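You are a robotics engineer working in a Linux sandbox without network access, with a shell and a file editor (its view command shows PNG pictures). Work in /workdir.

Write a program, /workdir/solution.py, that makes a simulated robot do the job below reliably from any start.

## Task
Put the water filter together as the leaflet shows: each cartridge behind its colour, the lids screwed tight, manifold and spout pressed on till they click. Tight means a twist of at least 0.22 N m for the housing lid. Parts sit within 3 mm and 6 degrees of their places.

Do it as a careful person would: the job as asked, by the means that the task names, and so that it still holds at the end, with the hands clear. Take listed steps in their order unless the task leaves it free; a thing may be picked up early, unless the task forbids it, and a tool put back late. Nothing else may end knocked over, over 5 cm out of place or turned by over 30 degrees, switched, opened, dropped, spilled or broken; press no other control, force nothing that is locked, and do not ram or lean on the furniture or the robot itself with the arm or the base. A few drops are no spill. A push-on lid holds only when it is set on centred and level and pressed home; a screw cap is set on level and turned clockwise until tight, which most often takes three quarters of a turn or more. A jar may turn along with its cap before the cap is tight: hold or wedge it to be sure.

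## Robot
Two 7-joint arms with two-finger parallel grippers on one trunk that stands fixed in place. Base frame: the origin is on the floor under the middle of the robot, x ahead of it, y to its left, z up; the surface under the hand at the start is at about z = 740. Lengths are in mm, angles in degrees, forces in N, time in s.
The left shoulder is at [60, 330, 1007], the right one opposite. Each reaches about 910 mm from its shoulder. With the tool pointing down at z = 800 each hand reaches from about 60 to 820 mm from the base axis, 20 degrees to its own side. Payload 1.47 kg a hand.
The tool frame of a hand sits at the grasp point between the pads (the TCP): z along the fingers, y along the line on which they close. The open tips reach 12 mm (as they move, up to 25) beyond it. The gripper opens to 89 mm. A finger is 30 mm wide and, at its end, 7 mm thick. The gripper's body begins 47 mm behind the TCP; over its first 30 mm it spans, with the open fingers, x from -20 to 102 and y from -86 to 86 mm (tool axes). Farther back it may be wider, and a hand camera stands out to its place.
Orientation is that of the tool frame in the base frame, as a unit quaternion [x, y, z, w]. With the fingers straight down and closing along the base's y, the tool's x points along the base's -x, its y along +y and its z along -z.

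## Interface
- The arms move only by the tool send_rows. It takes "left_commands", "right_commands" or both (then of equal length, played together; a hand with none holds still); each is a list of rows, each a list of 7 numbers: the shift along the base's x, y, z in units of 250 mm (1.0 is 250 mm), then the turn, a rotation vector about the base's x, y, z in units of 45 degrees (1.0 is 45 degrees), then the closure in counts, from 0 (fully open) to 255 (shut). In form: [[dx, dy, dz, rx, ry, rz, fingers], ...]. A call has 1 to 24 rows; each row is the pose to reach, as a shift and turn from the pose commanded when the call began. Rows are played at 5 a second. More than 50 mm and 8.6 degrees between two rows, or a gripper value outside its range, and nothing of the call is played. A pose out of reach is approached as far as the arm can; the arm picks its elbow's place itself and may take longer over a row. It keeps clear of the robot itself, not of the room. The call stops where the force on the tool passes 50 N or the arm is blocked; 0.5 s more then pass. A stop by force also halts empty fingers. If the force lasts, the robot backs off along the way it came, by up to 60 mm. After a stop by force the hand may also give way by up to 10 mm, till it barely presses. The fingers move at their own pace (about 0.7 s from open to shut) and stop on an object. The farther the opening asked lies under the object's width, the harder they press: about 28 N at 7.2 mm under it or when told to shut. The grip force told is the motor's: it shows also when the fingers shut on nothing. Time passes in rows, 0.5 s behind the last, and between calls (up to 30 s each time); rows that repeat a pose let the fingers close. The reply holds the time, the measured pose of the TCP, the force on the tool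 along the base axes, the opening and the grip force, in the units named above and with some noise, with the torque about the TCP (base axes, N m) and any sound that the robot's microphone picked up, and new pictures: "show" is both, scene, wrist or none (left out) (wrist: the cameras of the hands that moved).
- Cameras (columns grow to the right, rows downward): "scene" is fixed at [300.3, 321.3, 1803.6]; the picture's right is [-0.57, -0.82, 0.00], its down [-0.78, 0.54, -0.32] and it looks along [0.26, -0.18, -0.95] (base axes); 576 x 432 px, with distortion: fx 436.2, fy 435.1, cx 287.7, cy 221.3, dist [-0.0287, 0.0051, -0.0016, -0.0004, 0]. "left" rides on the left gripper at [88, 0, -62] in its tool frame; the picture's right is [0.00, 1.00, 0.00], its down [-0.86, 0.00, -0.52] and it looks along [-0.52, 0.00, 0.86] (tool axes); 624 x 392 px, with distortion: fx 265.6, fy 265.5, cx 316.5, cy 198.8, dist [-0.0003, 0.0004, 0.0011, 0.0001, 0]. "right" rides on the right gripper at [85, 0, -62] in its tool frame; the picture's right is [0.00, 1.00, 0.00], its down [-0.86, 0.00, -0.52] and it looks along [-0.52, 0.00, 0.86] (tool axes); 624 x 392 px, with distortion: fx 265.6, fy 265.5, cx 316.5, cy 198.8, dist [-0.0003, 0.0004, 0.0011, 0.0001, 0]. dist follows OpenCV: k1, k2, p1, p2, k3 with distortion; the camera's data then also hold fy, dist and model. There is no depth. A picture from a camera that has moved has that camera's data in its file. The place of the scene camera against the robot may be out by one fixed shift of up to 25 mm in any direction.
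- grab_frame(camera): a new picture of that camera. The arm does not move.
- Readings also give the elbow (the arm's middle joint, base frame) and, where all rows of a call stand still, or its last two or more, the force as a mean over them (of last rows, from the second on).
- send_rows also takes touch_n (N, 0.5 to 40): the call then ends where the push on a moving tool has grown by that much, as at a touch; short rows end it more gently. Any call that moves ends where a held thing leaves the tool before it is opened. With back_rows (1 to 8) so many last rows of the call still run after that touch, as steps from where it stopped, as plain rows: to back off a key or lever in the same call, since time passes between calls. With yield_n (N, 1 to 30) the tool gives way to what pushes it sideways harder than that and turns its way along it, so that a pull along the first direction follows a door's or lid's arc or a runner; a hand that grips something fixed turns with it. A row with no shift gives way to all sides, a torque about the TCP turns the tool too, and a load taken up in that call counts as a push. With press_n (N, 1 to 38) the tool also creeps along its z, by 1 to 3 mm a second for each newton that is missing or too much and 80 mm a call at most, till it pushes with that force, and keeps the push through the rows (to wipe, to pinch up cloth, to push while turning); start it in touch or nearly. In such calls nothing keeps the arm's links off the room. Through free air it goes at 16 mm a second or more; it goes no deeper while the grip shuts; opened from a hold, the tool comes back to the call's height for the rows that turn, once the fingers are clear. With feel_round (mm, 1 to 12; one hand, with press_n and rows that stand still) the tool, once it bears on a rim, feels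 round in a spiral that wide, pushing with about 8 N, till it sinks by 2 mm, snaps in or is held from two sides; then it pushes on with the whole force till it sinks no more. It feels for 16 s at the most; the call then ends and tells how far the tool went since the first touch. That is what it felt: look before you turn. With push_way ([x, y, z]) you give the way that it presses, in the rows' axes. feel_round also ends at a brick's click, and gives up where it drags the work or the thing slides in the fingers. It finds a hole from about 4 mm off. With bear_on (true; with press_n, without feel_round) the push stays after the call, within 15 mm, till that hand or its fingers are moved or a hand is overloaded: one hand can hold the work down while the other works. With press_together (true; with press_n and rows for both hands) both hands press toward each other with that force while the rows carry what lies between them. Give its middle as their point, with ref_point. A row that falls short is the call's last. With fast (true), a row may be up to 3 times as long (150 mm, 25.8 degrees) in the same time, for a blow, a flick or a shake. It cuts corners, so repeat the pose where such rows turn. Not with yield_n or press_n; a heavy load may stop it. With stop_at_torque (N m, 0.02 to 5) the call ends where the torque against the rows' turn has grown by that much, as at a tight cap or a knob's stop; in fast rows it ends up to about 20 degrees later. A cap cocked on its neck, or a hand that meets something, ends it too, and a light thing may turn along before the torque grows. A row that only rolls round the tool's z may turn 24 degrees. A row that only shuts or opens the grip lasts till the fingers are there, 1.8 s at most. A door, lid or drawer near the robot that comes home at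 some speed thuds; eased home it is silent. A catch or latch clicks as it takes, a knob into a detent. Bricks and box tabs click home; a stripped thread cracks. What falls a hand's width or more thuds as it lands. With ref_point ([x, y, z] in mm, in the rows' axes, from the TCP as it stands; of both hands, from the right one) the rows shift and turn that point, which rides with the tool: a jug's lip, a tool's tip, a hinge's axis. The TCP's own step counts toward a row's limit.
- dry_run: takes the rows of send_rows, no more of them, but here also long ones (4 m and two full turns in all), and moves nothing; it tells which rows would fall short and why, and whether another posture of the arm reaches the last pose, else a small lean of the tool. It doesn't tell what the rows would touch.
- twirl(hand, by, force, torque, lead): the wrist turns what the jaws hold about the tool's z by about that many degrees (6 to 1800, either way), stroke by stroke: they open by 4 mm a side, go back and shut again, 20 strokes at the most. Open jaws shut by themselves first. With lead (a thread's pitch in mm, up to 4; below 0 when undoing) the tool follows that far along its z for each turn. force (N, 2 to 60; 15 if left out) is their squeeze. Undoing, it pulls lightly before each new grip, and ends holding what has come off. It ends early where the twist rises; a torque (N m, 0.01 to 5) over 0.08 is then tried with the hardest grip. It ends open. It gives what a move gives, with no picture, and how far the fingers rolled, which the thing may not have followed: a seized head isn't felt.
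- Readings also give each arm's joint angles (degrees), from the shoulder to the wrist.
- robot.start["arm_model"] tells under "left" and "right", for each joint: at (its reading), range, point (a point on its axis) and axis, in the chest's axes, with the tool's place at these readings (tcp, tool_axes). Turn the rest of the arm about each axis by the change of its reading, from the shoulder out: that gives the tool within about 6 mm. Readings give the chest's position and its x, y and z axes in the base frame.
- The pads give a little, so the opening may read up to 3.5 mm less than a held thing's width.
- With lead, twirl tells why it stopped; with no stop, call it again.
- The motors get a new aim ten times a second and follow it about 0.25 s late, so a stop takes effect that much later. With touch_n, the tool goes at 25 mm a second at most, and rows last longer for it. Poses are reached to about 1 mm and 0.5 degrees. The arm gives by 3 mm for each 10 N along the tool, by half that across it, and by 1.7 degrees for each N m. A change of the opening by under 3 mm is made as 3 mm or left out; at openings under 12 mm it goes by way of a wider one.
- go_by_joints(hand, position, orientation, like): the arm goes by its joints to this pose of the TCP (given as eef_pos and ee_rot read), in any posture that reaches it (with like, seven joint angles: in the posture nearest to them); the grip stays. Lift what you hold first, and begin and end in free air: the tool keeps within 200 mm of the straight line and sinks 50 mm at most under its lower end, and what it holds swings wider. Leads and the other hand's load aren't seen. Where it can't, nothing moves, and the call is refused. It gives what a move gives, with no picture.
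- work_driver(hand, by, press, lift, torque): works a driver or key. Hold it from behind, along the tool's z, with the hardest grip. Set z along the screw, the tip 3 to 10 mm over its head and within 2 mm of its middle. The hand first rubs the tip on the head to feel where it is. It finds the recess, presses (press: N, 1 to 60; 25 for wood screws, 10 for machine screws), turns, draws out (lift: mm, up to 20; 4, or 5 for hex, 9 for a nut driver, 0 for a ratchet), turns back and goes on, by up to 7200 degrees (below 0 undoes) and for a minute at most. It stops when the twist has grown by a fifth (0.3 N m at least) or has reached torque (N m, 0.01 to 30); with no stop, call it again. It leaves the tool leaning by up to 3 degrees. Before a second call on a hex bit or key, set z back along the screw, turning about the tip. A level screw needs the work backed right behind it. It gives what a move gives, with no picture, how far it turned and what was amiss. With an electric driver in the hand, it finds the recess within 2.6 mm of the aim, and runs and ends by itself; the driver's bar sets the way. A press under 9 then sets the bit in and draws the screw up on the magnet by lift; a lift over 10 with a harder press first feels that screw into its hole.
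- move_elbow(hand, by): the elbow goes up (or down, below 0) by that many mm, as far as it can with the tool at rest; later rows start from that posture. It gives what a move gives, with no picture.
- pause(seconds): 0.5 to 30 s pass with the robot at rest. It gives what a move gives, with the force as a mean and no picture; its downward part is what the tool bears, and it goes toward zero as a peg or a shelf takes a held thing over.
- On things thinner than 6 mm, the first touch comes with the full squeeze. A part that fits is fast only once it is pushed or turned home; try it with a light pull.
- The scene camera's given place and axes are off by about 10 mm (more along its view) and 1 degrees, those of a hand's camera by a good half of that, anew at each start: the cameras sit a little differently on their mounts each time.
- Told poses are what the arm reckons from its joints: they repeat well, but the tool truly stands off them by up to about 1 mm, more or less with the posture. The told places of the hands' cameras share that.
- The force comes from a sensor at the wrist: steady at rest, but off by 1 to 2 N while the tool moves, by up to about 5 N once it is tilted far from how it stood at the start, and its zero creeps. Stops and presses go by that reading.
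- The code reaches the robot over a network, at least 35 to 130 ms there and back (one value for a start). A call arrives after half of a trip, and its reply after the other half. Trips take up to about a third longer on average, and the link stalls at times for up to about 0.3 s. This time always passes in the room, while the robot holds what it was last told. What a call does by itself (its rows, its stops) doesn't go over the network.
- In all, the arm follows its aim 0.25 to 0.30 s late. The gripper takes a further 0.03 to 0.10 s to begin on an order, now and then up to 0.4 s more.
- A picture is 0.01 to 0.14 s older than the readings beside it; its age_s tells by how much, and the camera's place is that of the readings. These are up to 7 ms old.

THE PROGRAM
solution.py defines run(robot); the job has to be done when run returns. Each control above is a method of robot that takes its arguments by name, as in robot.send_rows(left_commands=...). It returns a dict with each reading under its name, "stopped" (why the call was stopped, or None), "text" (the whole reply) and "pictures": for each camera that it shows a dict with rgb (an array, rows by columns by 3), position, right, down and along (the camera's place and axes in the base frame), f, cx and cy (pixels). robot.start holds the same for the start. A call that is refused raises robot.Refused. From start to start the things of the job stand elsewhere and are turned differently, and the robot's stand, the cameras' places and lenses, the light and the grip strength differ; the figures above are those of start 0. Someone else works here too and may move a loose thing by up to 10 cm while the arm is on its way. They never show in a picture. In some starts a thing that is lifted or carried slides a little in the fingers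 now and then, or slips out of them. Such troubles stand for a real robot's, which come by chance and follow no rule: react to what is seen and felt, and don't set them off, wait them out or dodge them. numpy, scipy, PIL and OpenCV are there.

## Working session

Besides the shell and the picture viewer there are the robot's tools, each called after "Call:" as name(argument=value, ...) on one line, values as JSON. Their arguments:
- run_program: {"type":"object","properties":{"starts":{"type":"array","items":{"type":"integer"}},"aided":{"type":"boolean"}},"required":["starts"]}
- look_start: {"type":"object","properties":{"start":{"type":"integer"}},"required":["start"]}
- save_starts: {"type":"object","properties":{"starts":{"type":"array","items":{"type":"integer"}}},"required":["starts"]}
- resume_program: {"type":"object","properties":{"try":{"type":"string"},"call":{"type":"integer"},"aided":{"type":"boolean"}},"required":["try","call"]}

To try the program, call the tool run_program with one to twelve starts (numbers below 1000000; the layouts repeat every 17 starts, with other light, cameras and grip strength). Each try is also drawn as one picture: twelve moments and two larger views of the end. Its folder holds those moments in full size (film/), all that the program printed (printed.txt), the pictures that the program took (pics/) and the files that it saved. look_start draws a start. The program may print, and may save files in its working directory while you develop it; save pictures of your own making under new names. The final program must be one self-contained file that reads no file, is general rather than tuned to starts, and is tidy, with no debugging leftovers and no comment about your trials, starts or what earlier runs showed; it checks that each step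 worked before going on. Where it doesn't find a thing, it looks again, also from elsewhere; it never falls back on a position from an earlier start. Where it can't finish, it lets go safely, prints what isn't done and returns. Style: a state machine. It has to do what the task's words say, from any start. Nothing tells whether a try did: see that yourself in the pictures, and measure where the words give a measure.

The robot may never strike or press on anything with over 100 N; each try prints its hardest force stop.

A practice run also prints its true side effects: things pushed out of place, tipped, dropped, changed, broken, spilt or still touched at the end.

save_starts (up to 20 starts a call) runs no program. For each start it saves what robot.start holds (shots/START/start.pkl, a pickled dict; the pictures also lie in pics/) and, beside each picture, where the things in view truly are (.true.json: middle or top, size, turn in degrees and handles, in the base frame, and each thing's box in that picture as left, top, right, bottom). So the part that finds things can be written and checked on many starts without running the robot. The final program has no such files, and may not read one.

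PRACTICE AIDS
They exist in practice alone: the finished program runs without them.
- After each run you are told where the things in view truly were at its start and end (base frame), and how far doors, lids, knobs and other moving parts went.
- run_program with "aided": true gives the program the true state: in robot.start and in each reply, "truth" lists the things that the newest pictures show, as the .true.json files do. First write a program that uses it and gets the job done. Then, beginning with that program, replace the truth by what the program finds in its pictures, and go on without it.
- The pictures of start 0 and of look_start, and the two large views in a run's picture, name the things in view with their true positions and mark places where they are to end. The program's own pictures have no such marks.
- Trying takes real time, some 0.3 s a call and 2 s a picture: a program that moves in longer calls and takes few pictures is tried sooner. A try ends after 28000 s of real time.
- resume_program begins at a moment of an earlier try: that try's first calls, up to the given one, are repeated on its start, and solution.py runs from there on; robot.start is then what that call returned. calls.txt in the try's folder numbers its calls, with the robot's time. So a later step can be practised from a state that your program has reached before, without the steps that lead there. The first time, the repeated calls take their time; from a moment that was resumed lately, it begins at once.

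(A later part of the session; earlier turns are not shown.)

```bash
cd /workdir && sed -n 1,420p src/f_job.py
```

```text
from src.e_plan import *  # dev


# ---------------------------------------------------------------------------------------------
# The job
# ---------------------------------------------------------------------------------------------

LOOKOUT_HEIGHT = 1070.0
LOOKOUTS = {'left': ((430, 330), (520, 520), (430, 110), (600, 330), (360, 560), (600, 100)),
            'right': ((480, -130), (400, -330), (450, 60), (600, -280))}
CLOSE_LOOKS = ((90, TWISTS[0]), (90, 110), (130, 210), (170, 300))
MEETING_HEIGHT, HAND_OVER_GAPE = 945.0, 45
HAND_MIDDLE = (27, 0, -70)
LID_TORQUE = 0.32
MOST_SETBACKS = 16
ASIDES = 1.3 * np.array([0 * X, 0 * X, X, -X, Y, -Y, X + Y, -X - Y, X - Y, Y - X])


class Step:
    """One part to be put at one place of the base."""

    def __init__(self, part, x, spin=0.0):
        self.part, self.x, self.spin = part, x, spin
        self.setbacks, self.fast, self.done = 0, False, False

    def __str__(self):
        return self.part.name + (f' on housing {SLOTS.index(self.x) + 1}' if self.x in SLOTS else '')

    def place(self, base, height, spin=0.0):
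        return base @ Pose([self.x, AXIS_Y, height], turn(Z * (self.spin + spin)))


class Job:
    """A state machine: each state is a method that returns the next one."""

    def __init__(self, robot):
        readings = dict(robot.start)
        self.left, self.right = Arm(robot, 'left', readings), Arm(robot, 'right', readings)
        self.arm, self.parked = self.left, set()
        self.cartridges = [Cartridge(colour) for colour in ('white', 'black', 'orange')]
        self.ring, self.lid, self.manifold, self.spout = Ring(), Lid(), Manifold(), Spout()
        self.steps = ([Step(cartridge, x) for cartridge, x in zip(self.cartridges, SLOTS)]
                      + [Step(part, x) for part in (self.ring, self.lid) for x in SLOTS]
                      + [Step(self.manifold, RISER_X - 115), Step(self.spout, RISER_X, -90)])
        self.step = self.steps[0]
        self.bases = {}             # the base's pose as each arm sees it
        self.leaflet = None         # where the room that is left to the leaflet begins
        self.trays = {}             # the trays' poses, by the arm on whose side they stand
        self.loose = {step.part: [] for step in self.steps}
        self.views = []             # the latest pictures of the part to be picked
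        self.chosen = None          # that part's pose
        self.held = None            # its pose in the tool while it is in the fingers
        self.shunned = []           # grips that have failed on it
        self.misses = 0             # how often it has met a rim since it was picked
        self.lost_at = None         # where it was last, if it has gone astray

    def run(self):
        setbacks = (self.recover, self.drag, self.put_down, self.lift_off, self.level_ring, self.regrip)
        state = self.survey
        while state != self.finish:
            self.step.setbacks += state in setbacks
            try:
                state = state() if self.step.setbacks < MOST_SETBACKS else self.finish
            except Trouble as trouble:
                print(f'{self.step}: {trouble}')
                state = self.recover
        self.finish()

    # ----- what is known of the table -----

    @property
    def part(self):
        return self.step.part

    @property
    def base(self):
        return self.bases.get(self.arm) or next(iter(self.bases.values()))

    @property
    def pads(self):
        """The place in the tool about which a held part may tip."""
        return Pose(Z * (tip_length(self.part.width) - 6))

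    def furniture(self):
        """Obstacles other than the loose parts."""
        blocks = base_blocks(self.base)
        for arm, tray in self.trays.items():
            blocks += tray_blocks(tray, rails=arm is self.left)
        for step in self.steps:
            if step.done:
                blocks += part_blocks(step.part, step.place(self.base, step.part.home))
        return blocks

    def obstacles(self, but=None):
        blocks = self.furniture() + leaflet_blocks(self.leaflet)
        for part, poses in self.loose.items():
            for pose in poses:
                if pose is not but:
                    blocks += part_blocks(part, pose)
        return blocks

    def grounded(self, part, pose):
        """A fitted pose, set right on what carries the part."""
        if part is not self.ring:
            height = ground(self.furniture(), pose.p[None])[0]
            stands = part is not self.spout and pose.tilt < 5 and abs(height - pose.p[2]) < 10
            return pose.at_height(height) if stands else pose
        if pose.tilt < 3.5:
            pose = Pose(pose.p)
        wall = pose @ spots(circle([0, 0, 0], part.radius, 64))
        above = np.min(wall[:, 2] - 2.5 - ground(self.furniture(), wall, 0.5))
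        return pose + Z * -np.clip(above, -3, 3)

    def area(self, middle, radius):
        """A square of the table, short of the leaflet, as a function that gives a grid of any step."""
        def grid(step):
            points = level_grid(np.array([middle[0], middle[1], 0.0]), radius, step).reshape(-1, 3)
            x, y, _ = (self.leaflet.inverse() @ points).T
            return points[(y < np.where(np.abs(x) < 215, 0, 200)) & (y > -440) & (np.abs(x) < 660)]
        return grid

    def screens(self):
        """The corners of the tall things that may hide a fallen part."""
        housings = [self.base @ spots(*(circle([x, AXIS_Y, z], 25, 8) for z in (60, NECK_TOP))) for x in SLOTS]
        return housings + [step.place(self.base, step.part.home) @ step.part.skin for step in self.steps if step.done]

    def note(self, part, views, middle, radius, fallen=False):
        """Looks for a part in some pictures, and keeps what is found in place of older sightings."""
        area = self.area(middle, radius)
        for view, screen in itertools.product(views, self.screens() if fallen else ()):
            view.hide(view.camera.inverse() @ screen)
        guesses = self.holder_poses(fallen) if part is self.spout else part.search(views, area)
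        found = part.locate(views, guesses)
        for aspect in part.fallen_aspects() if fallen else ():
            found += [pose for pose in aspect.locate(views, aspect.search(views, area))
                      if all(part.gap(pose, other) > 30 for other in found)]
            del found[1 + sum(step.part is part for step in self.steps):]
        found = [self.grounded(part, pose) for pose in found]
        self.loose[part] = found + [pose for pose in self.loose[part]
                                    if all(part.gap(pose, new) > 30 for new in found)]
        return found

    def holder_poses(self, fallen):
        """How the spout may stand in its holder, into which it may also have fallen back."""
        if self.right not in self.trays:
            return []
        turns = itertools.product((0, 12), range(0, 360, 10)) if fallen else [(0, 0)]
        return [self.trays[self.right] @ self.spout.holder @ Pose(Z * z, turn(Z * yaw)) for z, yaw in turns]

    def note_tray(self, views):
        """Finds the tray on the working arm's side of the base."""
        tray = Tray()
        middle = self.base @ [-310 * self.arm.side, 0, 0]
        for pose in tray.locate(views, tray.search(views, self.area(middle, 170)))[:1]:
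            quarters = round((bearing(self.base.R[:, 0]) - bearing(pose.R[:, 0])) / 90)
            self.trays[self.arm] = pose @ Pose(R=turn(Z * 90 * quarters))

    # ----- getting about -----

    def check_hold(self):
        if self.held and self.arm.opening < 2:
            self.held, self.lost_at = None, self.arm.pose @ self.held @ self.part.centre
            raise Trouble('it slipped out of the fingers')

    def arrive(self, unstopped, goal):
        self.check_hold()
        if not unstopped or norm(self.arm.pose.p - goal.p) > 12:
            raise Trouble('the arm did not get through')

    def go(self, goal):
        self.arrive(self.arm.go(goal), goal)

    def hand_points(self):
        """Points all over the hand and what it holds, in the tool frame."""
        if not self.held:
            return gripper_points(round(self.arm.width))
        return np.vstack([gripper_points(round(self.part.width)), self.held @ self.part.skin])

    def clear_heights(self, tools):
        """For each tool pose, the least height at which the hand and its load are over all that is near."""
        if not self.bases:
            return np.full(len(tools), 1000.0)
        blocks, points = self.obstacles(), self.hand_points()
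        margin, gap = (22, 14) if self.held else (35, 25)
        return np.array([tool.p[2] + gap + np.max(ground(blocks, tool @ points, margin) - (tool @ points)[:, 2])
                         for tool in tools])

    def travel(self, goal):
        """Goes to a pose over whatever stands in the way; a load is carried no higher than need be."""
        arm, stride = self.arm, 30 if self.held else 40
        line = [arm.within_reach(tool) for tool in arm.way_to(goal, stride)]
        heights = self.clear_heights(line)
        if self.held:
            heights = np.maximum(heights, min(line[0].p[2], goal.p[2]))
        else:
            heights = np.maximum(heights.max(), [tool.p[2] for tool in line])
        heights = np.minimum(np.maximum.accumulate(heights), np.maximum.accumulate(heights[::-1])[::-1])
        way = [arm.pose]

        def add(tool):
            count = math.ceil(max(norm(tool.p - way[-1].p) / 45, 1))
            way.extend(Pose(p, tool.R) for p in np.linspace(way[-1].p, tool.p, count + 1)[1:])

        for k, (tool, next_tool) in enumerate(itertools.pairwise(line)):
            height = max(heights[k], heights[k + 1]) if self.held else heights[k]
            if abs(height - way[-1].p[2]) > 8 and (self.held or k == 0):
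                add(arm.within_reach(tool.at_height(height)))
                add(way[-1])
            add(arm.within_reach(next_tool.at_height(height if self.held else heights[k + 1])))
        if norm(way[-1].p - goal.p) > 8:
            add(way[-1])
        add(goal)
        self.arrive(arm.follow(way), goal)

    def approach(self, goal):
        """Comes down on a pose by feel, with the fingers narrowed where there is little room."""
        if room(self.obstacles(), goal @ self.hand_points()) < 10:
            self.arm.set_width(min(self.arm.width, self.part.gape))
        self.travel(self.over(goal.at_height(max(goal.p[2], TABLE + 125))))
        self.arrive(self.arm.go(goal, 5, touch_n=8), goal)

    def hover(self, point, twist=TWISTS[0]):
        return self.arm.within_reach(Pose(point, attitude(self.arm.yaw_for(twist, np.array(point)))))

    def other(self, arm):
        return self.right if arm is self.left else self.left

    def out_of_the_way(self):
        return self.hover([330, 500 * self.arm.side, LOOKOUT_HEIGHT], 60)

    def park(self, arm):
        if arm not in self.parked:
            self.arm = arm
            self.travel(self.out_of_the_way())
            self.parked.add(arm)

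    def use(self, arm):
        """Makes an arm the working one, with the other out of its way."""
        self.park(self.other(arm))
        self.parked.discard(arm)
        self.arm = arm
        self.unwind()

    def unwind(self):
        """Gives a wound-up arm its usual posture back, in free air."""
        if self.arm.wound:
            goal = self.hover([520, 330 * self.arm.side, LOOKOUT_HEIGHT], 60)
            with contextlib.suppress(Trouble):
                self.travel(goal)
            if self.arm.pose.p[2] > TABLE + 220:
                self.arm.unwind(goal)

    def nearest_arm(self, point):
        return self.left if point[1] > 0 else self.right

    def look_out(self, place):
        self.arm.width = FULLY_OPEN
        self.travel(self.hover([*place, LOOKOUT_HEIGHT]))
        return look(self.arm)

    def facing_labels(self, point):
        """The yaw at which the camera stands most nearly on the side of the labels."""
        twist = wrap(self.arm.side * (bearing(self.base.R[:, 1]) - self.arm.azimuth(point)))
        return self.arm.yaw_for(max(twist, TWISTS[0] + 2), point)

    def over(self, tool):
        """A pose raised, if need be, till the hand is clear of everything."""
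        return self.arm.within_reach(tool.at_height(max(tool.p[2], *self.clear_heights([tool]))))

    def note_base(self, view):
        """Measures the base anew, by the parts that the next one is set on or else by the labels."""
        below = {self.manifold: self.lid, self.spout: self.manifold}.get(self.part)
        feet = [step.place(Pose(), below.home).p for step in self.steps if step.part is below]

        def supports(eye):
            return np.vstack([below.outline(eye - foot) + np.r_[foot, 0, 0, 0] for foot in feet])

        def attempts():
            if feet:
                yield self.base, supports, below.signal
            yield self.base, label_outline, 'rgb'
            for guess in spot_base(view, self.base.p, 250):
                yield guess, label_outline, 'rgb'

        for guess, outline, signal in attempts():
            base, quality = refine(guess, (4, 4, 0, 0, 0, 1), outline, [view], signal=signal)
            if quality > 0.6:
                motion = base @ self.base.inverse()
                self.bases = {arm: motion @ pose for arm, pose in self.bases.items()}
                return True
        return False

    def look_at_base(self):
        """Takes a picture in which the base is measured: from here, or else from before its labels."""
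        for aside in (None, 0, -110, 110):
            if aside is not None:
                point = self.base @ [22 + aside, -135 if self.part is self.manifold else -50, 200]
                yaw = yaw_and_lean(self.arm.pose.R)[0] if self.part is self.manifold else self.facing_labels(point)
                self.travel(self.over(Pose(point, attitude(yaw))))
            view = look(self.arm)
            if self.note_base(view):
                return view
        raise Trouble('the base is not to be seen')

    # ----- planning -----

    def placing_tool(self, arm, held, height):
        """The handiest tool pose that holds the part over its place, or None."""
        options, facing = [], bearing(self.bases[arm].R[:, 1])
        lean = norm(swing(held.R[:, 2], -Z))
        if lean > MOST_LEAN + 2 or held.inverse().p[2] < self.part.lowest_grip:
            return None
        for spin in range(0, 360, 10) if self.part.round else (0,):
            tool = self.step.place(self.bases[arm], height, spin) @ held.inverse()
            if in_range(arm, tool):
                cost = abs(wrap(yaw_and_lean(tool.R)[0] - facing)) + 3 * max(0, 15 - arm.spare_reach(tool))
                options.append((cost, spin, tool))
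        points = gripper_points(self.part.gape)
        points = points[points[:, 2] < -20]
        for _, _, tool in sorted(options):
            if lean < 20 or room(self.obstacles(), (tool + Z * (self.part.seat - height)) @ points) > 8:
                return tool
        return None

    def plan_grip(self, arm, pose):
        """The best grip on the part for an arm, as (cost, tool pose); None if there is none."""
        part = self.part
        if part is self.lid and arm.spare_reach(Pose(self.step.place(self.base, 150).p, DOWN)) < 0:
            return None
        blocks = np.array(self.obstacles(but=pose))
        gaps = side_gaps(blocks, pose.p[None])[0]
        blocks = blocks[gaps <= max(170 if pose.tilt < 40 else 400, gaps.min())]
        points = gripper_points(part.gape)
        options = []
        for tool, cost in part.grips(pose, arm, blocks):
            if in_range(arm, tool) and arm.spare_reach(tool + Z * part.lift) >= 0:
                cost += 0.02 * arm.twist(tool) + 0.2 * max(0, 25 - arm.spare_reach(tool))
                failures = sum(norm(tool.p - old.p) < 12 and abs(tool.R[:, 1] @ old.R[:, 1]) > 0.8
                               for old in self.shunned)
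                if failures < 3 or part is self.spout:
                    options.append((cost + 25 * failures, len(options), tool))
        best = None
        for cost, _, tool in sorted(options):
            if best and cost >= best[0]:
                break
            gap = room(blocks, tool @ points)
            cost += 2 * max(0, 10 - gap)
            if gap > part.clearance:
                if part is not self.ring and not self.placing_tool(arm, tool.inverse() @ pose, part.entry + 12):
                    cost += 100
                best = (cost, tool) if not best or cost < best[0] else best
        return best

    # ----- states -----

    def survey(self):
        """Finds the base, calibrates both hand cameras on it and sees what lies around it."""
        views = []
        for arm, parts in ((self.right, (self.lid, self.manifold, self.spout)),
                           (self.left, (*self.cartridges, self.ring))):
            self.use(arm)
            if arm not in self.bases:
                self.bases[arm] = self.calibrate()
            views += [self.look_out((self.base @ [-x * arm.side, y, 0])[:2]) for x, y in ((260, -170), (430, -110))]
            self.leaflet = Leaflet.centred(self.leaflet, views)
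            self.note_tray(views[-2:])
            for view, part in itertools.product(views[-2:], parts):
                self.note(part, [view], self.base @ [-250 * arm.side, 0, 0], 380)
        return self.next_step

    def calibrate(self):
        arm = self.arm
        rough = list(self.bases.values())
        for place in sorted(LOOKOUTS[arm.name], key=lambda place: abs(place[1] - 100)):
            rough = rough or spot_base(self.look_out(place), [550, place[1]], 400)
        if not rough:
            raise Trouble('the base is not to be seen')
        point, ahead = rough[0] @ [22, LABEL_Y, 200], bearing(rough[0].R[:, 1])
        front = arm.yaw_for(max(wrap(arm.side * (ahead - arm.azimuth(point))), TWISTS[0]), point)
        views = []
        for yaw, rise, lean in ((front, 80, 0), (front, -5, 22), (front, 0, 0),
                                (ahead + 90 * arm.side, 0, 0), (ahead + 275 * arm.side, 0, 0)):
            tool = Pose(point + Z * rise - heading(yaw) * (25 + 2.5 * lean), attitude(yaw, -lean * heading(yaw + 90)))
            self.go(arm.within_reach(tool))
            views.append(look(arm))
        base, quality = calibrate(arm, views, rough[0])
        if quality < 0.45:
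            raise Trouble('the camera could not be calibrated')
        behind = (base @ (np.arange(110, 300, 3)[:, None] * Y)) * [1, 1, 0]
        leaflet = Leaflet()
        found = leaflet.locate(views, leaflet.search(views, lambda _: behind))
        self.leaflet = found[0] if found else self.leaflet or base @ Pose(160 * Y)
        return base

    def next_step(self):
        for step in self.steps:
            if not step.done:
                self.step, self.shunned = step, []
                return self.find
        return self.finish

    def find(self):
        """Chooses a part and an arm for it, and looks at the part from close by."""
        likeliest = self.loose[self.part][:sum(step.part is self.part and not step.done for step in self.steps)]
        plans = [(plan[0] + 0.05 * norm(pose.p - arm.shoulder), k, arm, pose) for k, (arm, pose) in
                 enumerate(itertools.product((self.left, self.right), likeliest))
                 if (plan := self.plan_grip(arm, pose))]
        if plans:
            _, _, arm, pose = min(plans)
        elif likeliest:
            pose = likeliest[0]
            arm = self.nearest_arm(pose.p)
        else:
            return self.sweep
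        self.use(arm)
        arm.width, part = FULLY_OPEN, self.part
        self.loose[part].remove(pose)
        self.views = []
        upright = part.aspect(pose) is part
        for k, tool in enumerate(self.close_looks(pose), 1):
```

```bash
cd /workdir && sed -n 420,860p src/f_job.py
```

```text
        for k, tool in enumerate(self.close_looks(pose), 1):
            self.travel(self.over(tool))
            self.views.append(look(arm))
            last = k == len(CLOSE_LOOKS)
            if last or upright and k >= part.looks:
                for new in self.note(part, self.views, pose @ part.centre, 140, fallen=last):
                    if part.gap(new, pose) < 30:
                        self.chosen = new
                        return self.find if upright and part.aspect(new) is not part else self.pick
        raise Trouble('it is not where it was seen')

    def close_looks(self, pose):
        """Tool poses from which to see the part; a fallen one is seen from both ends and both sides."""
        arm, part = self.arm, self.part
        top = np.array([*(pose @ part.centre)[:2], max(block[6] for block in part_blocks(part, pose))])
        if part.aspect(pose) is part:
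            return [self.hover(top + Z * rise, twist + 7 * (self.step.setbacks % 4)) for rise, twist in CLOSE_LOOKS]
        first = arm.twist(Pose(top, attitude(bearing(pose.R[:, 2])))) % 90
        return [self.hover(top + Z * 110 - 70 * heading(arm.yaw_for(twist, top)), twist)
                for twist in np.clip(first + 90 * np.arange(4), *TWISTS)]

    def seek(self):
        """Looks from all round for a part that has gone astray."""
        point, self.lost_at = self.lost_at, None
        if norm((point - self.step.place(self.base, 0).p)[:2]) < 45 and self.sight_in_place():
            return self.check
        self.use(self.nearest_arm(point))
        self.arm.width = FULLY_OPEN
        views = []
        for twist in (30, 120, 210, 300):
            self.travel(self.over(self.hover([*point[:2], 980], twist)))
            views.append(look(self.arm))
        self.note(self.part, views, point, 250, fallen=True)
        return self.find

    def sweep(self):
        """Looks all over the table for the part."""
        first = self.left if self.part in (*self.cartridges, self.ring) else self.right
        for arm in (first, self.other(first)):
            self.use(arm)
            views = []
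            for x, y in LOOKOUTS[arm.name]:
                views.append(self.look_out((x - 25 * (self.step.setbacks % 3), y)))
                self.note(self.part, views[-1:], [x + 120, y], 380)
            self.note_tray(views)
            self.note(self.part, views, [600, 300 * arm.side], 420, fallen=True)
            if self.loose[self.part]:
                return self.find
        self.step.setbacks += 3
        raise Trouble('it is nowhere to be seen')

    def pick(self):
        """Grips the chosen part, after a last look from just above, and lifts it."""
        arm, part, pose = self.arm, self.part, self.chosen
        plan = self.plan_grip(arm, pose)
        if not plan:
            return self.drag
        tool, aspect = plan[1], part.aspect(pose)
        self.approach(self.above(tool, pose))
        view = look(arm)
        if aspect.refine(pose, [view], (1, 1, 1, 1, 1, 1))[1] < 0.85 * aspect.good_fit:
            raise Trouble('it is not where it was seen')
        grip = pose.inverse() @ tool
        pose = self.grounded(part, aspect.refine(pose, self.views + [view])[0])
        tool = pose @ grip if part is not self.ring and aspect is part else Pose((pose @ grip).p, tool.R)
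        self.shunned.append(tool)
        unloaded = self.grasp(tool, pose)
        self.misses, arm.clicked, start = 0, False, arm.pose
        for rise, stride in ((8, 3), (30, 4), (part.lift, 40)):
            arm.go(start + Z * rise, stride)
            if (unloaded - arm.force)[2] > 3.5:
                arm.go(start, 4)
                self.let_go()
                raise Trouble('something came up with it')
        self.loose[part].remove(self.chosen)
        self.check_hold()
        return self.align

    def drag(self):
        """Draws a part that is too hemmed in to be gripped toward free room, under the tips of the shut fingers."""
        arm, part, pose = self.arm, self.part, self.chosen
        blocks, skin, hand = np.array(self.obstacles(but=pose)), pose @ part.skin, gripper_points(0)
        skin[:, 2] = max(skin[:, 2].min(), TABLE) + 8

        def worth(way):
            spare = arm.spare_reach(Pose(pose.p + way, DOWN))
            return (sum(room(blocks, skin + way * share) for share in (0.2, 0.5, 0.8))
                    + min(0, spare - 30) / 2 + 3 * min(0, spare + 90))

        way = max((50 * heading(angle) for angle in range(0, 360, 15)), key=worth)
        outward = arm.azimuth(pose.p)
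        leans = [0 * X] + [lean * heading(outward + 30 + 60 * k) for lean in (20, 40, MOST_LEAN) for k in range(6)]
        end = box_corners([-15, -7, tip_length(0)], [15, 7, tip_length(0)])
        options = []
        for spot, yaw, lean in itertools.product(part.handles(pose, unit(way)), range(0, 360, 30), leans):
            tool = Pose(R=attitude(outward + yaw, lean))
            corners = tool @ end
            tool += spot - corners[corners[:, 2] < corners[:, 2].min() + 1].mean(0)
            if in_range(arm, tool + Z * 35) and in_range(arm, tool) and in_range(arm, tool + way):
                gap = min(room(blocks, tool @ hand), room(blocks, tool @ hand + way), 12)
                options.append((norm(lean) / 10 + norm(spot - pose @ part.centre) / 20 - gap, len(options), gap, tool))
        if not options or min(options)[2] < 2:
            raise Trouble('there is no way to grip it')
        tool = min(options)[3]
        arm.set_width(0)
        self.approach(tool + Z * 35)
        arm.lower(tool + Z * -8, 2.5)
        arm.go(arm.pose + way, 3, press_n=4, push_way=[0, 0, -1])
        arm.settle(arm.pose + Z * 35)
        self.loose[part].remove(pose)
        self.loose[part].insert(0, pose + way / 2)
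        return self.find

    def above(self, tool, pose):
        """A gripping pose, raised till the fingers are over the part."""
        top = max(block[6] for block in part_blocks(self.part, pose))
        return self.arm.within_reach(tool + Z * (top + 12 - np.min((tool @ gripper_points(self.part.gape))[:, 2])))

    def grasp(self, tool, pose):
        """Closes the fingers on the part; gives the force that the wrist felt before."""
        arm, part = self.arm, self.part
        arm.set_width(part.gape)
        arm.settle(self.above(tool, pose))
        unloaded = arm.force
        if part is self.ring:
            arm.settle(tool + tool.R[:, 2] * -9)
            missing = arm.lower(tool + tool.R[:, 2] * 1.5, 2, 1.2) - 1.5
        else:
            missing = arm.lower(tool, 3, 4)
        if missing > 2.5:
            raise Trouble('the fingers met something on their way down')
        arm.set_width(0)
        if not part.is_gripped(arm.opening):
            raise Trouble('the fingers did not close on it')
        self.held = part.centred(arm.pose.inverse() @ pose)
        return unloaded

    def measure_hold(self, view):
        """Sees how the part sits in the fingers; it is taken to have slid only where that fits clearly better."""
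        part, pads = self.part, self.pads
        camera = self.arm.camera.inverse()
        outline = part.held_outline if norm(swing(self.held.R[:, 2], -Z)) < 30 else part.fallen_outline

        def fitted(held, slack):
            def moved(x):
                return pads.nudged(x) @ pads.inverse() @ held
            x, quality = fit(lambda x, _: camera @ moved(x), slack, outline, [view], (8, 5, 3, 2), part.signal)
            return quality, moved(x)

        quality, held = fitted(self.held, part.slack)
        if quality < 0.8:
            for slide, angle in itertools.product(range(0, 21, 4), (0, -8, 8)):
                slid = pads.nudged(np.r_[-slide * self.held.R[:, 2], 0, angle, 0]) @ pads.inverse() @ self.held
                option = fitted(slid, np.maximum(part.slack, (1, 0, 3, 0, 5 if angle else 0, 0)))
                if option[0] - 0.12 - 0.01 * abs(angle) > quality:
                    quality, held = option[0] - 0.12 - 0.01 * abs(angle), option[1]
        if part is self.ring or norm(held.p - self.held.p) > 1.6:
            self.held = held
        return quality

    def align(self):
        """Brings the part just over its place, by a picture that shows both."""
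        arm, part = self.arm, self.part
        if part is self.ring and (self.measure_hold(look(arm)) < 0.3 or norm(swing(self.held.R[:, 2], -Z)) > 12):
            return self.put_down
        if part is self.manifold and norm(swing(self.held.R[:, 2], -Z)) > 60:
            return self.hand_over
        if not self.placing_tool(arm, self.held, part.entry + 14):
            return self.put_down
        tool = self.over_place()
        for _ in range(4):
            self.travel(tool + self.base.R @ part.lookout)
            view = self.look_at_base()
            if part is not self.spout:
                self.measure_hold(view)
            tool, last = self.over_place(), tool
            if norm(tool.p - last.p) < 4:
                break
        self.travel(tool + Z * part.lookout[2])
        arm.settle(tool + ASIDES[self.misses % len(ASIDES)] + Z * (part.lookout[2] - 4), self.held.p)
        self.check_hold()
        return self.set_on

    def offer(self):
        """Holds the manifold level between the arms, its top toward the other hand; gives that hand's grip on it."""
        arm, part = self.arm, self.part
        other_side = unit(Z - arm.side * Y)
        square = Pose(R=min((grip.R for grip, _ in part.bar_grips(-self.held.R[2])),
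                            key=lambda R: norm(turn_vector(self.held.R @ R))))
        turns = [turn(X * -45 * arm.side) @ attitude(yaw) @ square.R.T for yaw in (0, 180)]
        pose = Pose(R=max(turns, key=lambda R: R[:, 2] @ other_side))
        pose += np.array([min(self.base.p[0], 560), 0, MEETING_HEIGHT]) - pose @ part.centre
        self.travel(pose @ self.held.inverse())
        pose = arm.pose @ self.held
        grips = [pose @ grip for grip, _ in part.bar_grips(other_side @ pose.R)]
        return max(grips, key=lambda tool: abs((tool @ HAND_MIDDLE - arm.pose @ HAND_MIDDLE)[0]))

    def hand_over(self):
        """Passes an overturned manifold to the other hand, which takes it a quarter turn nearer to its top."""
        giver, taker, part = self.arm, self.other(self.arm), self.part
        tool, back = self.offer(), Pose(-130 * Z)
        taker.width = HAND_OVER_GAPE
        if taker.go(tool @ back) and taker.lower(tool, 4, 4) < 2.5:
            taker.set_width(0)
        taken = part.is_gripped(taker.opening)
        if taken:
            self.held = part.centred(taker.pose.inverse() @ giver.pose @ self.held)
        keeper, self.arm = (taker, giver) if taken else (giver, taker)
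        self.arm.set_width(HAND_OVER_GAPE)
        self.arm.go(self.arm.pose @ back)
        self.arm.go(self.out_of_the_way())
        self.arm, self.parked = keeper, {self.arm}
        self.check_hold()
        return self.hand_over if taken and norm(swing(self.held.R[:, 2], -Z)) > 60 else self.put_down

    def over_place(self):
        tool = self.placing_tool(self.arm, self.held, self.part.entry + 14)
        if not tool:
            raise Trouble('its place is out of reach')
        return tool

    def free_places(self):
        """Roomy places within easy reach, the best first."""
        blocks = np.array(self.obstacles())
        tall = blocks[blocks[:, 6] > TRAY_FLOOR]
        places = [tray @ [x, y, TRAY_FLOOR - TABLE] for tray in self.trays.values()
                  for x, y in itertools.product(range(-90, 91, 30), repeat=2)]
        places += [self.base @ [x, 115, 0] for x in range(-120, 121, 30)]

        def worth(place):
            return (min(side_gaps(tall, place[None]).min(), 70) - 0.02 * norm(place - self.arm.pose.p)
                    + min(0, self.arm.spare_reach(Pose(place + Z * 60, DOWN)) - 30))

        return sorted(places, key=worth, reverse=True)[:40]

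    def parking_tool(self):
        """A tool pose that stands the part on a free place, or else lays it there with its top toward the arm."""
        arm, part, blocks = self.arm, self.part, np.array(self.obstacles())
        skin, hand = self.held @ part.skin, gripper_points(part.gape)
        axis = DOWN @ self.held.R[:, 2]
        righting = swing(axis, Z)
        tilt = norm(righting)
        leans = sorted({min(tilt, MOST_LEAN), *range(-MOST_LEAN, MOST_LEAN + 1, 4)},
                       key=lambda lean: abs(tilt - lean) - 90 if abs(tilt - lean) < part.topples else
                       abs(tilt - lean - 90))
        places = self.free_places()
        for fall, lean in itertools.product((5, 25), leans):
            R = turn(unit(righting) * lean) @ DOWN
            lowest, lowest_of_hand = (skin @ R[2]).min(), (hand @ R[2]).min()
            for place in places if lowest < lowest_of_hand + fall else ():
                stands = abs(tilt - lean) < part.topples
                best_yaw = arm.yaw_for(90, place) if stands else arm.azimuth(place) + 180 - bearing(axis)
                for yaw in sorted(range(-180, 180, 30), key=abs):
                    tool = Pose(R=turn(Z * (best_yaw + yaw)) @ R)
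                    tool += place - (tool @ self.held @ part.centre) * [1, 1, 0] - Z * min(lowest, lowest_of_hand)
                    if in_range(arm, tool + Z * 30) and room(blocks, tool @ np.vstack([hand, skin])) > 8:
                        return tool
        raise Trouble('there is no place to put it down')

    def put_down(self):
        """Puts the part down on a free place, to grip it anew."""
        tool = self.parking_tool()
        self.travel(tool + Z * 22)
        self.arm.lower(tool + Z * -5, 2)
        self.check_hold()
        self.loose[self.part].insert(0, self.grounded(self.part, self.arm.pose @ self.held))
        self.let_go()
        self.shunned = []
        return self.find

    def let_go(self):
        self.arm.set_width(self.part.gape)
        self.held = None
        self.go(self.arm.within_reach(self.arm.pose + Z * 30))

    def height_held(self):
        """The height of the held part's foot above the table."""
        return (self.arm.pose @ self.held.p)[2] - TABLE

    def set_on(self):
        """Lowers the part onto its place by feel."""
        arm, part = self.arm, self.part
        seat = arm.pose + Z * (part.seat - self.height_held())
        if part is self.ring:
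            arm.lower(seat + Z * -2, 2, 1.5)
            self.check_hold()
            return self.release
        arm.lower(seat + Z * max(part.entry - part.seat - 10, -2), 3)
        self.check_hold()
        if part is self.spout and self.height_held() > part.seat + part.drop:
            return self.feel_in
        if self.height_held() < part.entry - 2.5:
            arm.lower(arm.pose.at_height(seat.p[2] - 2), 6, 4)
        self.check_hold()
        return self.lift_off if self.height_held() > part.seat + part.drop else self.fastening()

    def feel_in(self):
        """Feels for the spout's socket; where that is found tells how the spout has tipped in the fingers."""
        arm = self.arm
        rim = self.height_held()
        arm.stay(3, press_n=8, feel_round=6, push_way=[0, 0, -1])
        if self.height_held() < rim - 2:
            place = self.step.place(self.base, self.height_held())
            aside = (arm.pose.inverse() @ place.p - self.held.p)[0]
            if abs(aside) > 2:
                tipped = Pose(R=turn(Y * math.degrees(aside / (self.held.p[2] - self.pads.p[2]))))
                self.held = self.pads @ tipped @ self.pads.inverse() @ self.held
                arm.go(Pose(arm.pose @ self.held.p, place.R) @ self.held.inverse(), 2)
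        return self.press

    def fastening(self):
        return {self.lid: self.screw, self.manifold: self.press, self.spout: self.press}.get(self.part, self.release)

    def lift_off(self):
        """Lifts a part that has not gone home, to try again a little to the side, unless it is held there."""
        self.misses += 1
        free = self.arm.go(self.arm.pose + Z * (self.part.entry + 14 - self.height_held()), 3, touch_n=7)
        self.check_hold()
        if not free:
            return self.fastening()
        return self.align if self.misses < 5 else self.put_down

    def release(self):
        self.let_go()
        return self.check

    def screw(self):
        """Turns the lid till it is tight; one that is held askew is first gripped anew."""
        arm = self.arm
        if norm(yaw_and_lean(arm.pose.R)[1]) > 1.5 or norm(self.held.p[:2]) > 1.5:
            return self.release
        self.held = None
        reply = arm.command('twirl', hand=arm.name, by=1100, force=25, torque=LID_TORQUE, lead=3)
        self.step.fast = 'torque asked' in str(reply['stopped'])
        return self.release

    def press(self):
        self.arm.press()
        self.check_hold()
        self.step.fast = self.arm.clicked
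        return self.release if self.step.fast else self.lift_off

    def sight_in_place(self):
        """The part's pose on or just over its place, as seen from both sides; None if it is not there."""
        arm, part = self.arm, self.part
        arm.width = FULLY_OPEN
        point = self.step.place(self.base, part.home + max(part.height + 55, 100)).p
        tool = Pose(point, attitude(self.facing_labels(point)))
        near = np.array([-55, 100, 0] if part is self.ring else [0, 50, 0])
        for shift in (near, np.array([-25, 75, -10]), np.array([15, 30, -25])):
            views = []
            for side in (1, -1):
                self.travel(self.over(tool @ Pose(shift * [1, side, 1])))
                views.append(look(arm))
            self.note_base(views[-1])
            home = self.step.place(self.base, part.home)
            spread = (2, 2, 2, 2, 2, 0 if part.round else 2)
            pose, quality = max((refine(guess, spread, part.seated_outline, views, signal=part.signal)
                                 for guess in part.landings(home)), key=lambda fitted: fitted[1])
            self.quality = quality  # dev
            if quality > 0.38 and agreement(views, part.mark[0], (pose @ part.mark[1])[None])[0] > 0.4:
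                return pose
        return None

    def check(self):
        """Looks whether the part is home, and chooses the remedy if it is not."""
        part, step = self.part, self.step
        self.chosen = self.sight_in_place()
        home = step.place(self.base, part.home).p
        if not self.chosen:
            self.lost_at = home
            raise Trouble('it is not in its place')
        if self.chosen.p[2] > home[2] + 3.5 or self.chosen.tilt > 6:
            return self.level_ring if part is self.ring else self.regrip
        if not step.fast and self.fastening() != self.release:
            return self.regrip
        step.done = True
        return self.next_step

    def regrip(self):
        """Takes hold of a part that stands on its place but is not yet fast."""
        pose = Pose(self.chosen.p, self.step.place(self.base, 0).R)
        grips = [(cost + 0.02 * self.arm.twist(tool), k, tool)
                 for k, (tool, cost) in enumerate(self.part.top_grips(pose)) if in_range(self.arm, tool)]
        if not grips:
            raise Trouble('there is no way to grip it')
        tool = min(grips)[2]
        self.approach(self.above(tool, pose))
        self.grasp(tool, pose)
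        return self.lift_off if self.fastening() == self.release else self.fastening()

    def level_ring(self):
        """Levers a ring that hangs on the neck level by pressing its high side down and outward."""
        arm, ring = self.arm, self.chosen
        axis = self.step.place(self.base, NECK_TOP).p
        high = bearing(-ring.R[:, 2]) if ring.tilt > 6 else bearing(axis - ring.p)
        tools = [Pose(axis + Z * tip_length(41), attitude(high + angle)) for angle in (90, -90)]
        tool = min(tools, key=lambda tool: abs(arm.twist(tool) - 120))
        arm.set_width(41)
        self.travel(tool + Z * 28)
        arm.settle(tool + Z * 11)
        arm.lower(tool, 5, 1)
        arm.set_width(49)
        arm.lower(tool + Z * -12, 5, 1.5)
        self.go(tool + Z * 28)
        return self.check

    def recover(self):
        """Frees the hand, so that the step can be tried again."""
        if not self.held:
            self.arm.set_width(max(self.arm.width, self.part.gape))
        self.arm.go(self.arm.within_reach(self.arm.pose + Z * 40), 5, touch_n=8)
        self.check_hold()
        if self.held:
            return self.put_down
        self.unwind()
        if len(self.bases) < 2:
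            return self.survey
        return self.find if self.lost_at is None else self.seek

    def finish(self):
        """Sets down whatever is still held, takes the hands away and reports."""
        if self.held:
            with contextlib.suppress(Trouble):
                self.put_down()
        if self.held:
            with contextlib.suppress(Trouble):
                self.arm.lower(self.arm.pose.at_height(TABLE + 30), 3, 4)
                self.let_go()
        for arm in (self.arm, self.left, self.right):
            with contextlib.suppress(Trouble):
                self.park(arm)
        undone = [str(step) for step in self.steps if not step.done]
        print('Not done: ' + ', '.join(undone) if undone else 'The water filter is put together.')


def run(robot):
    Job(robot).run()
```

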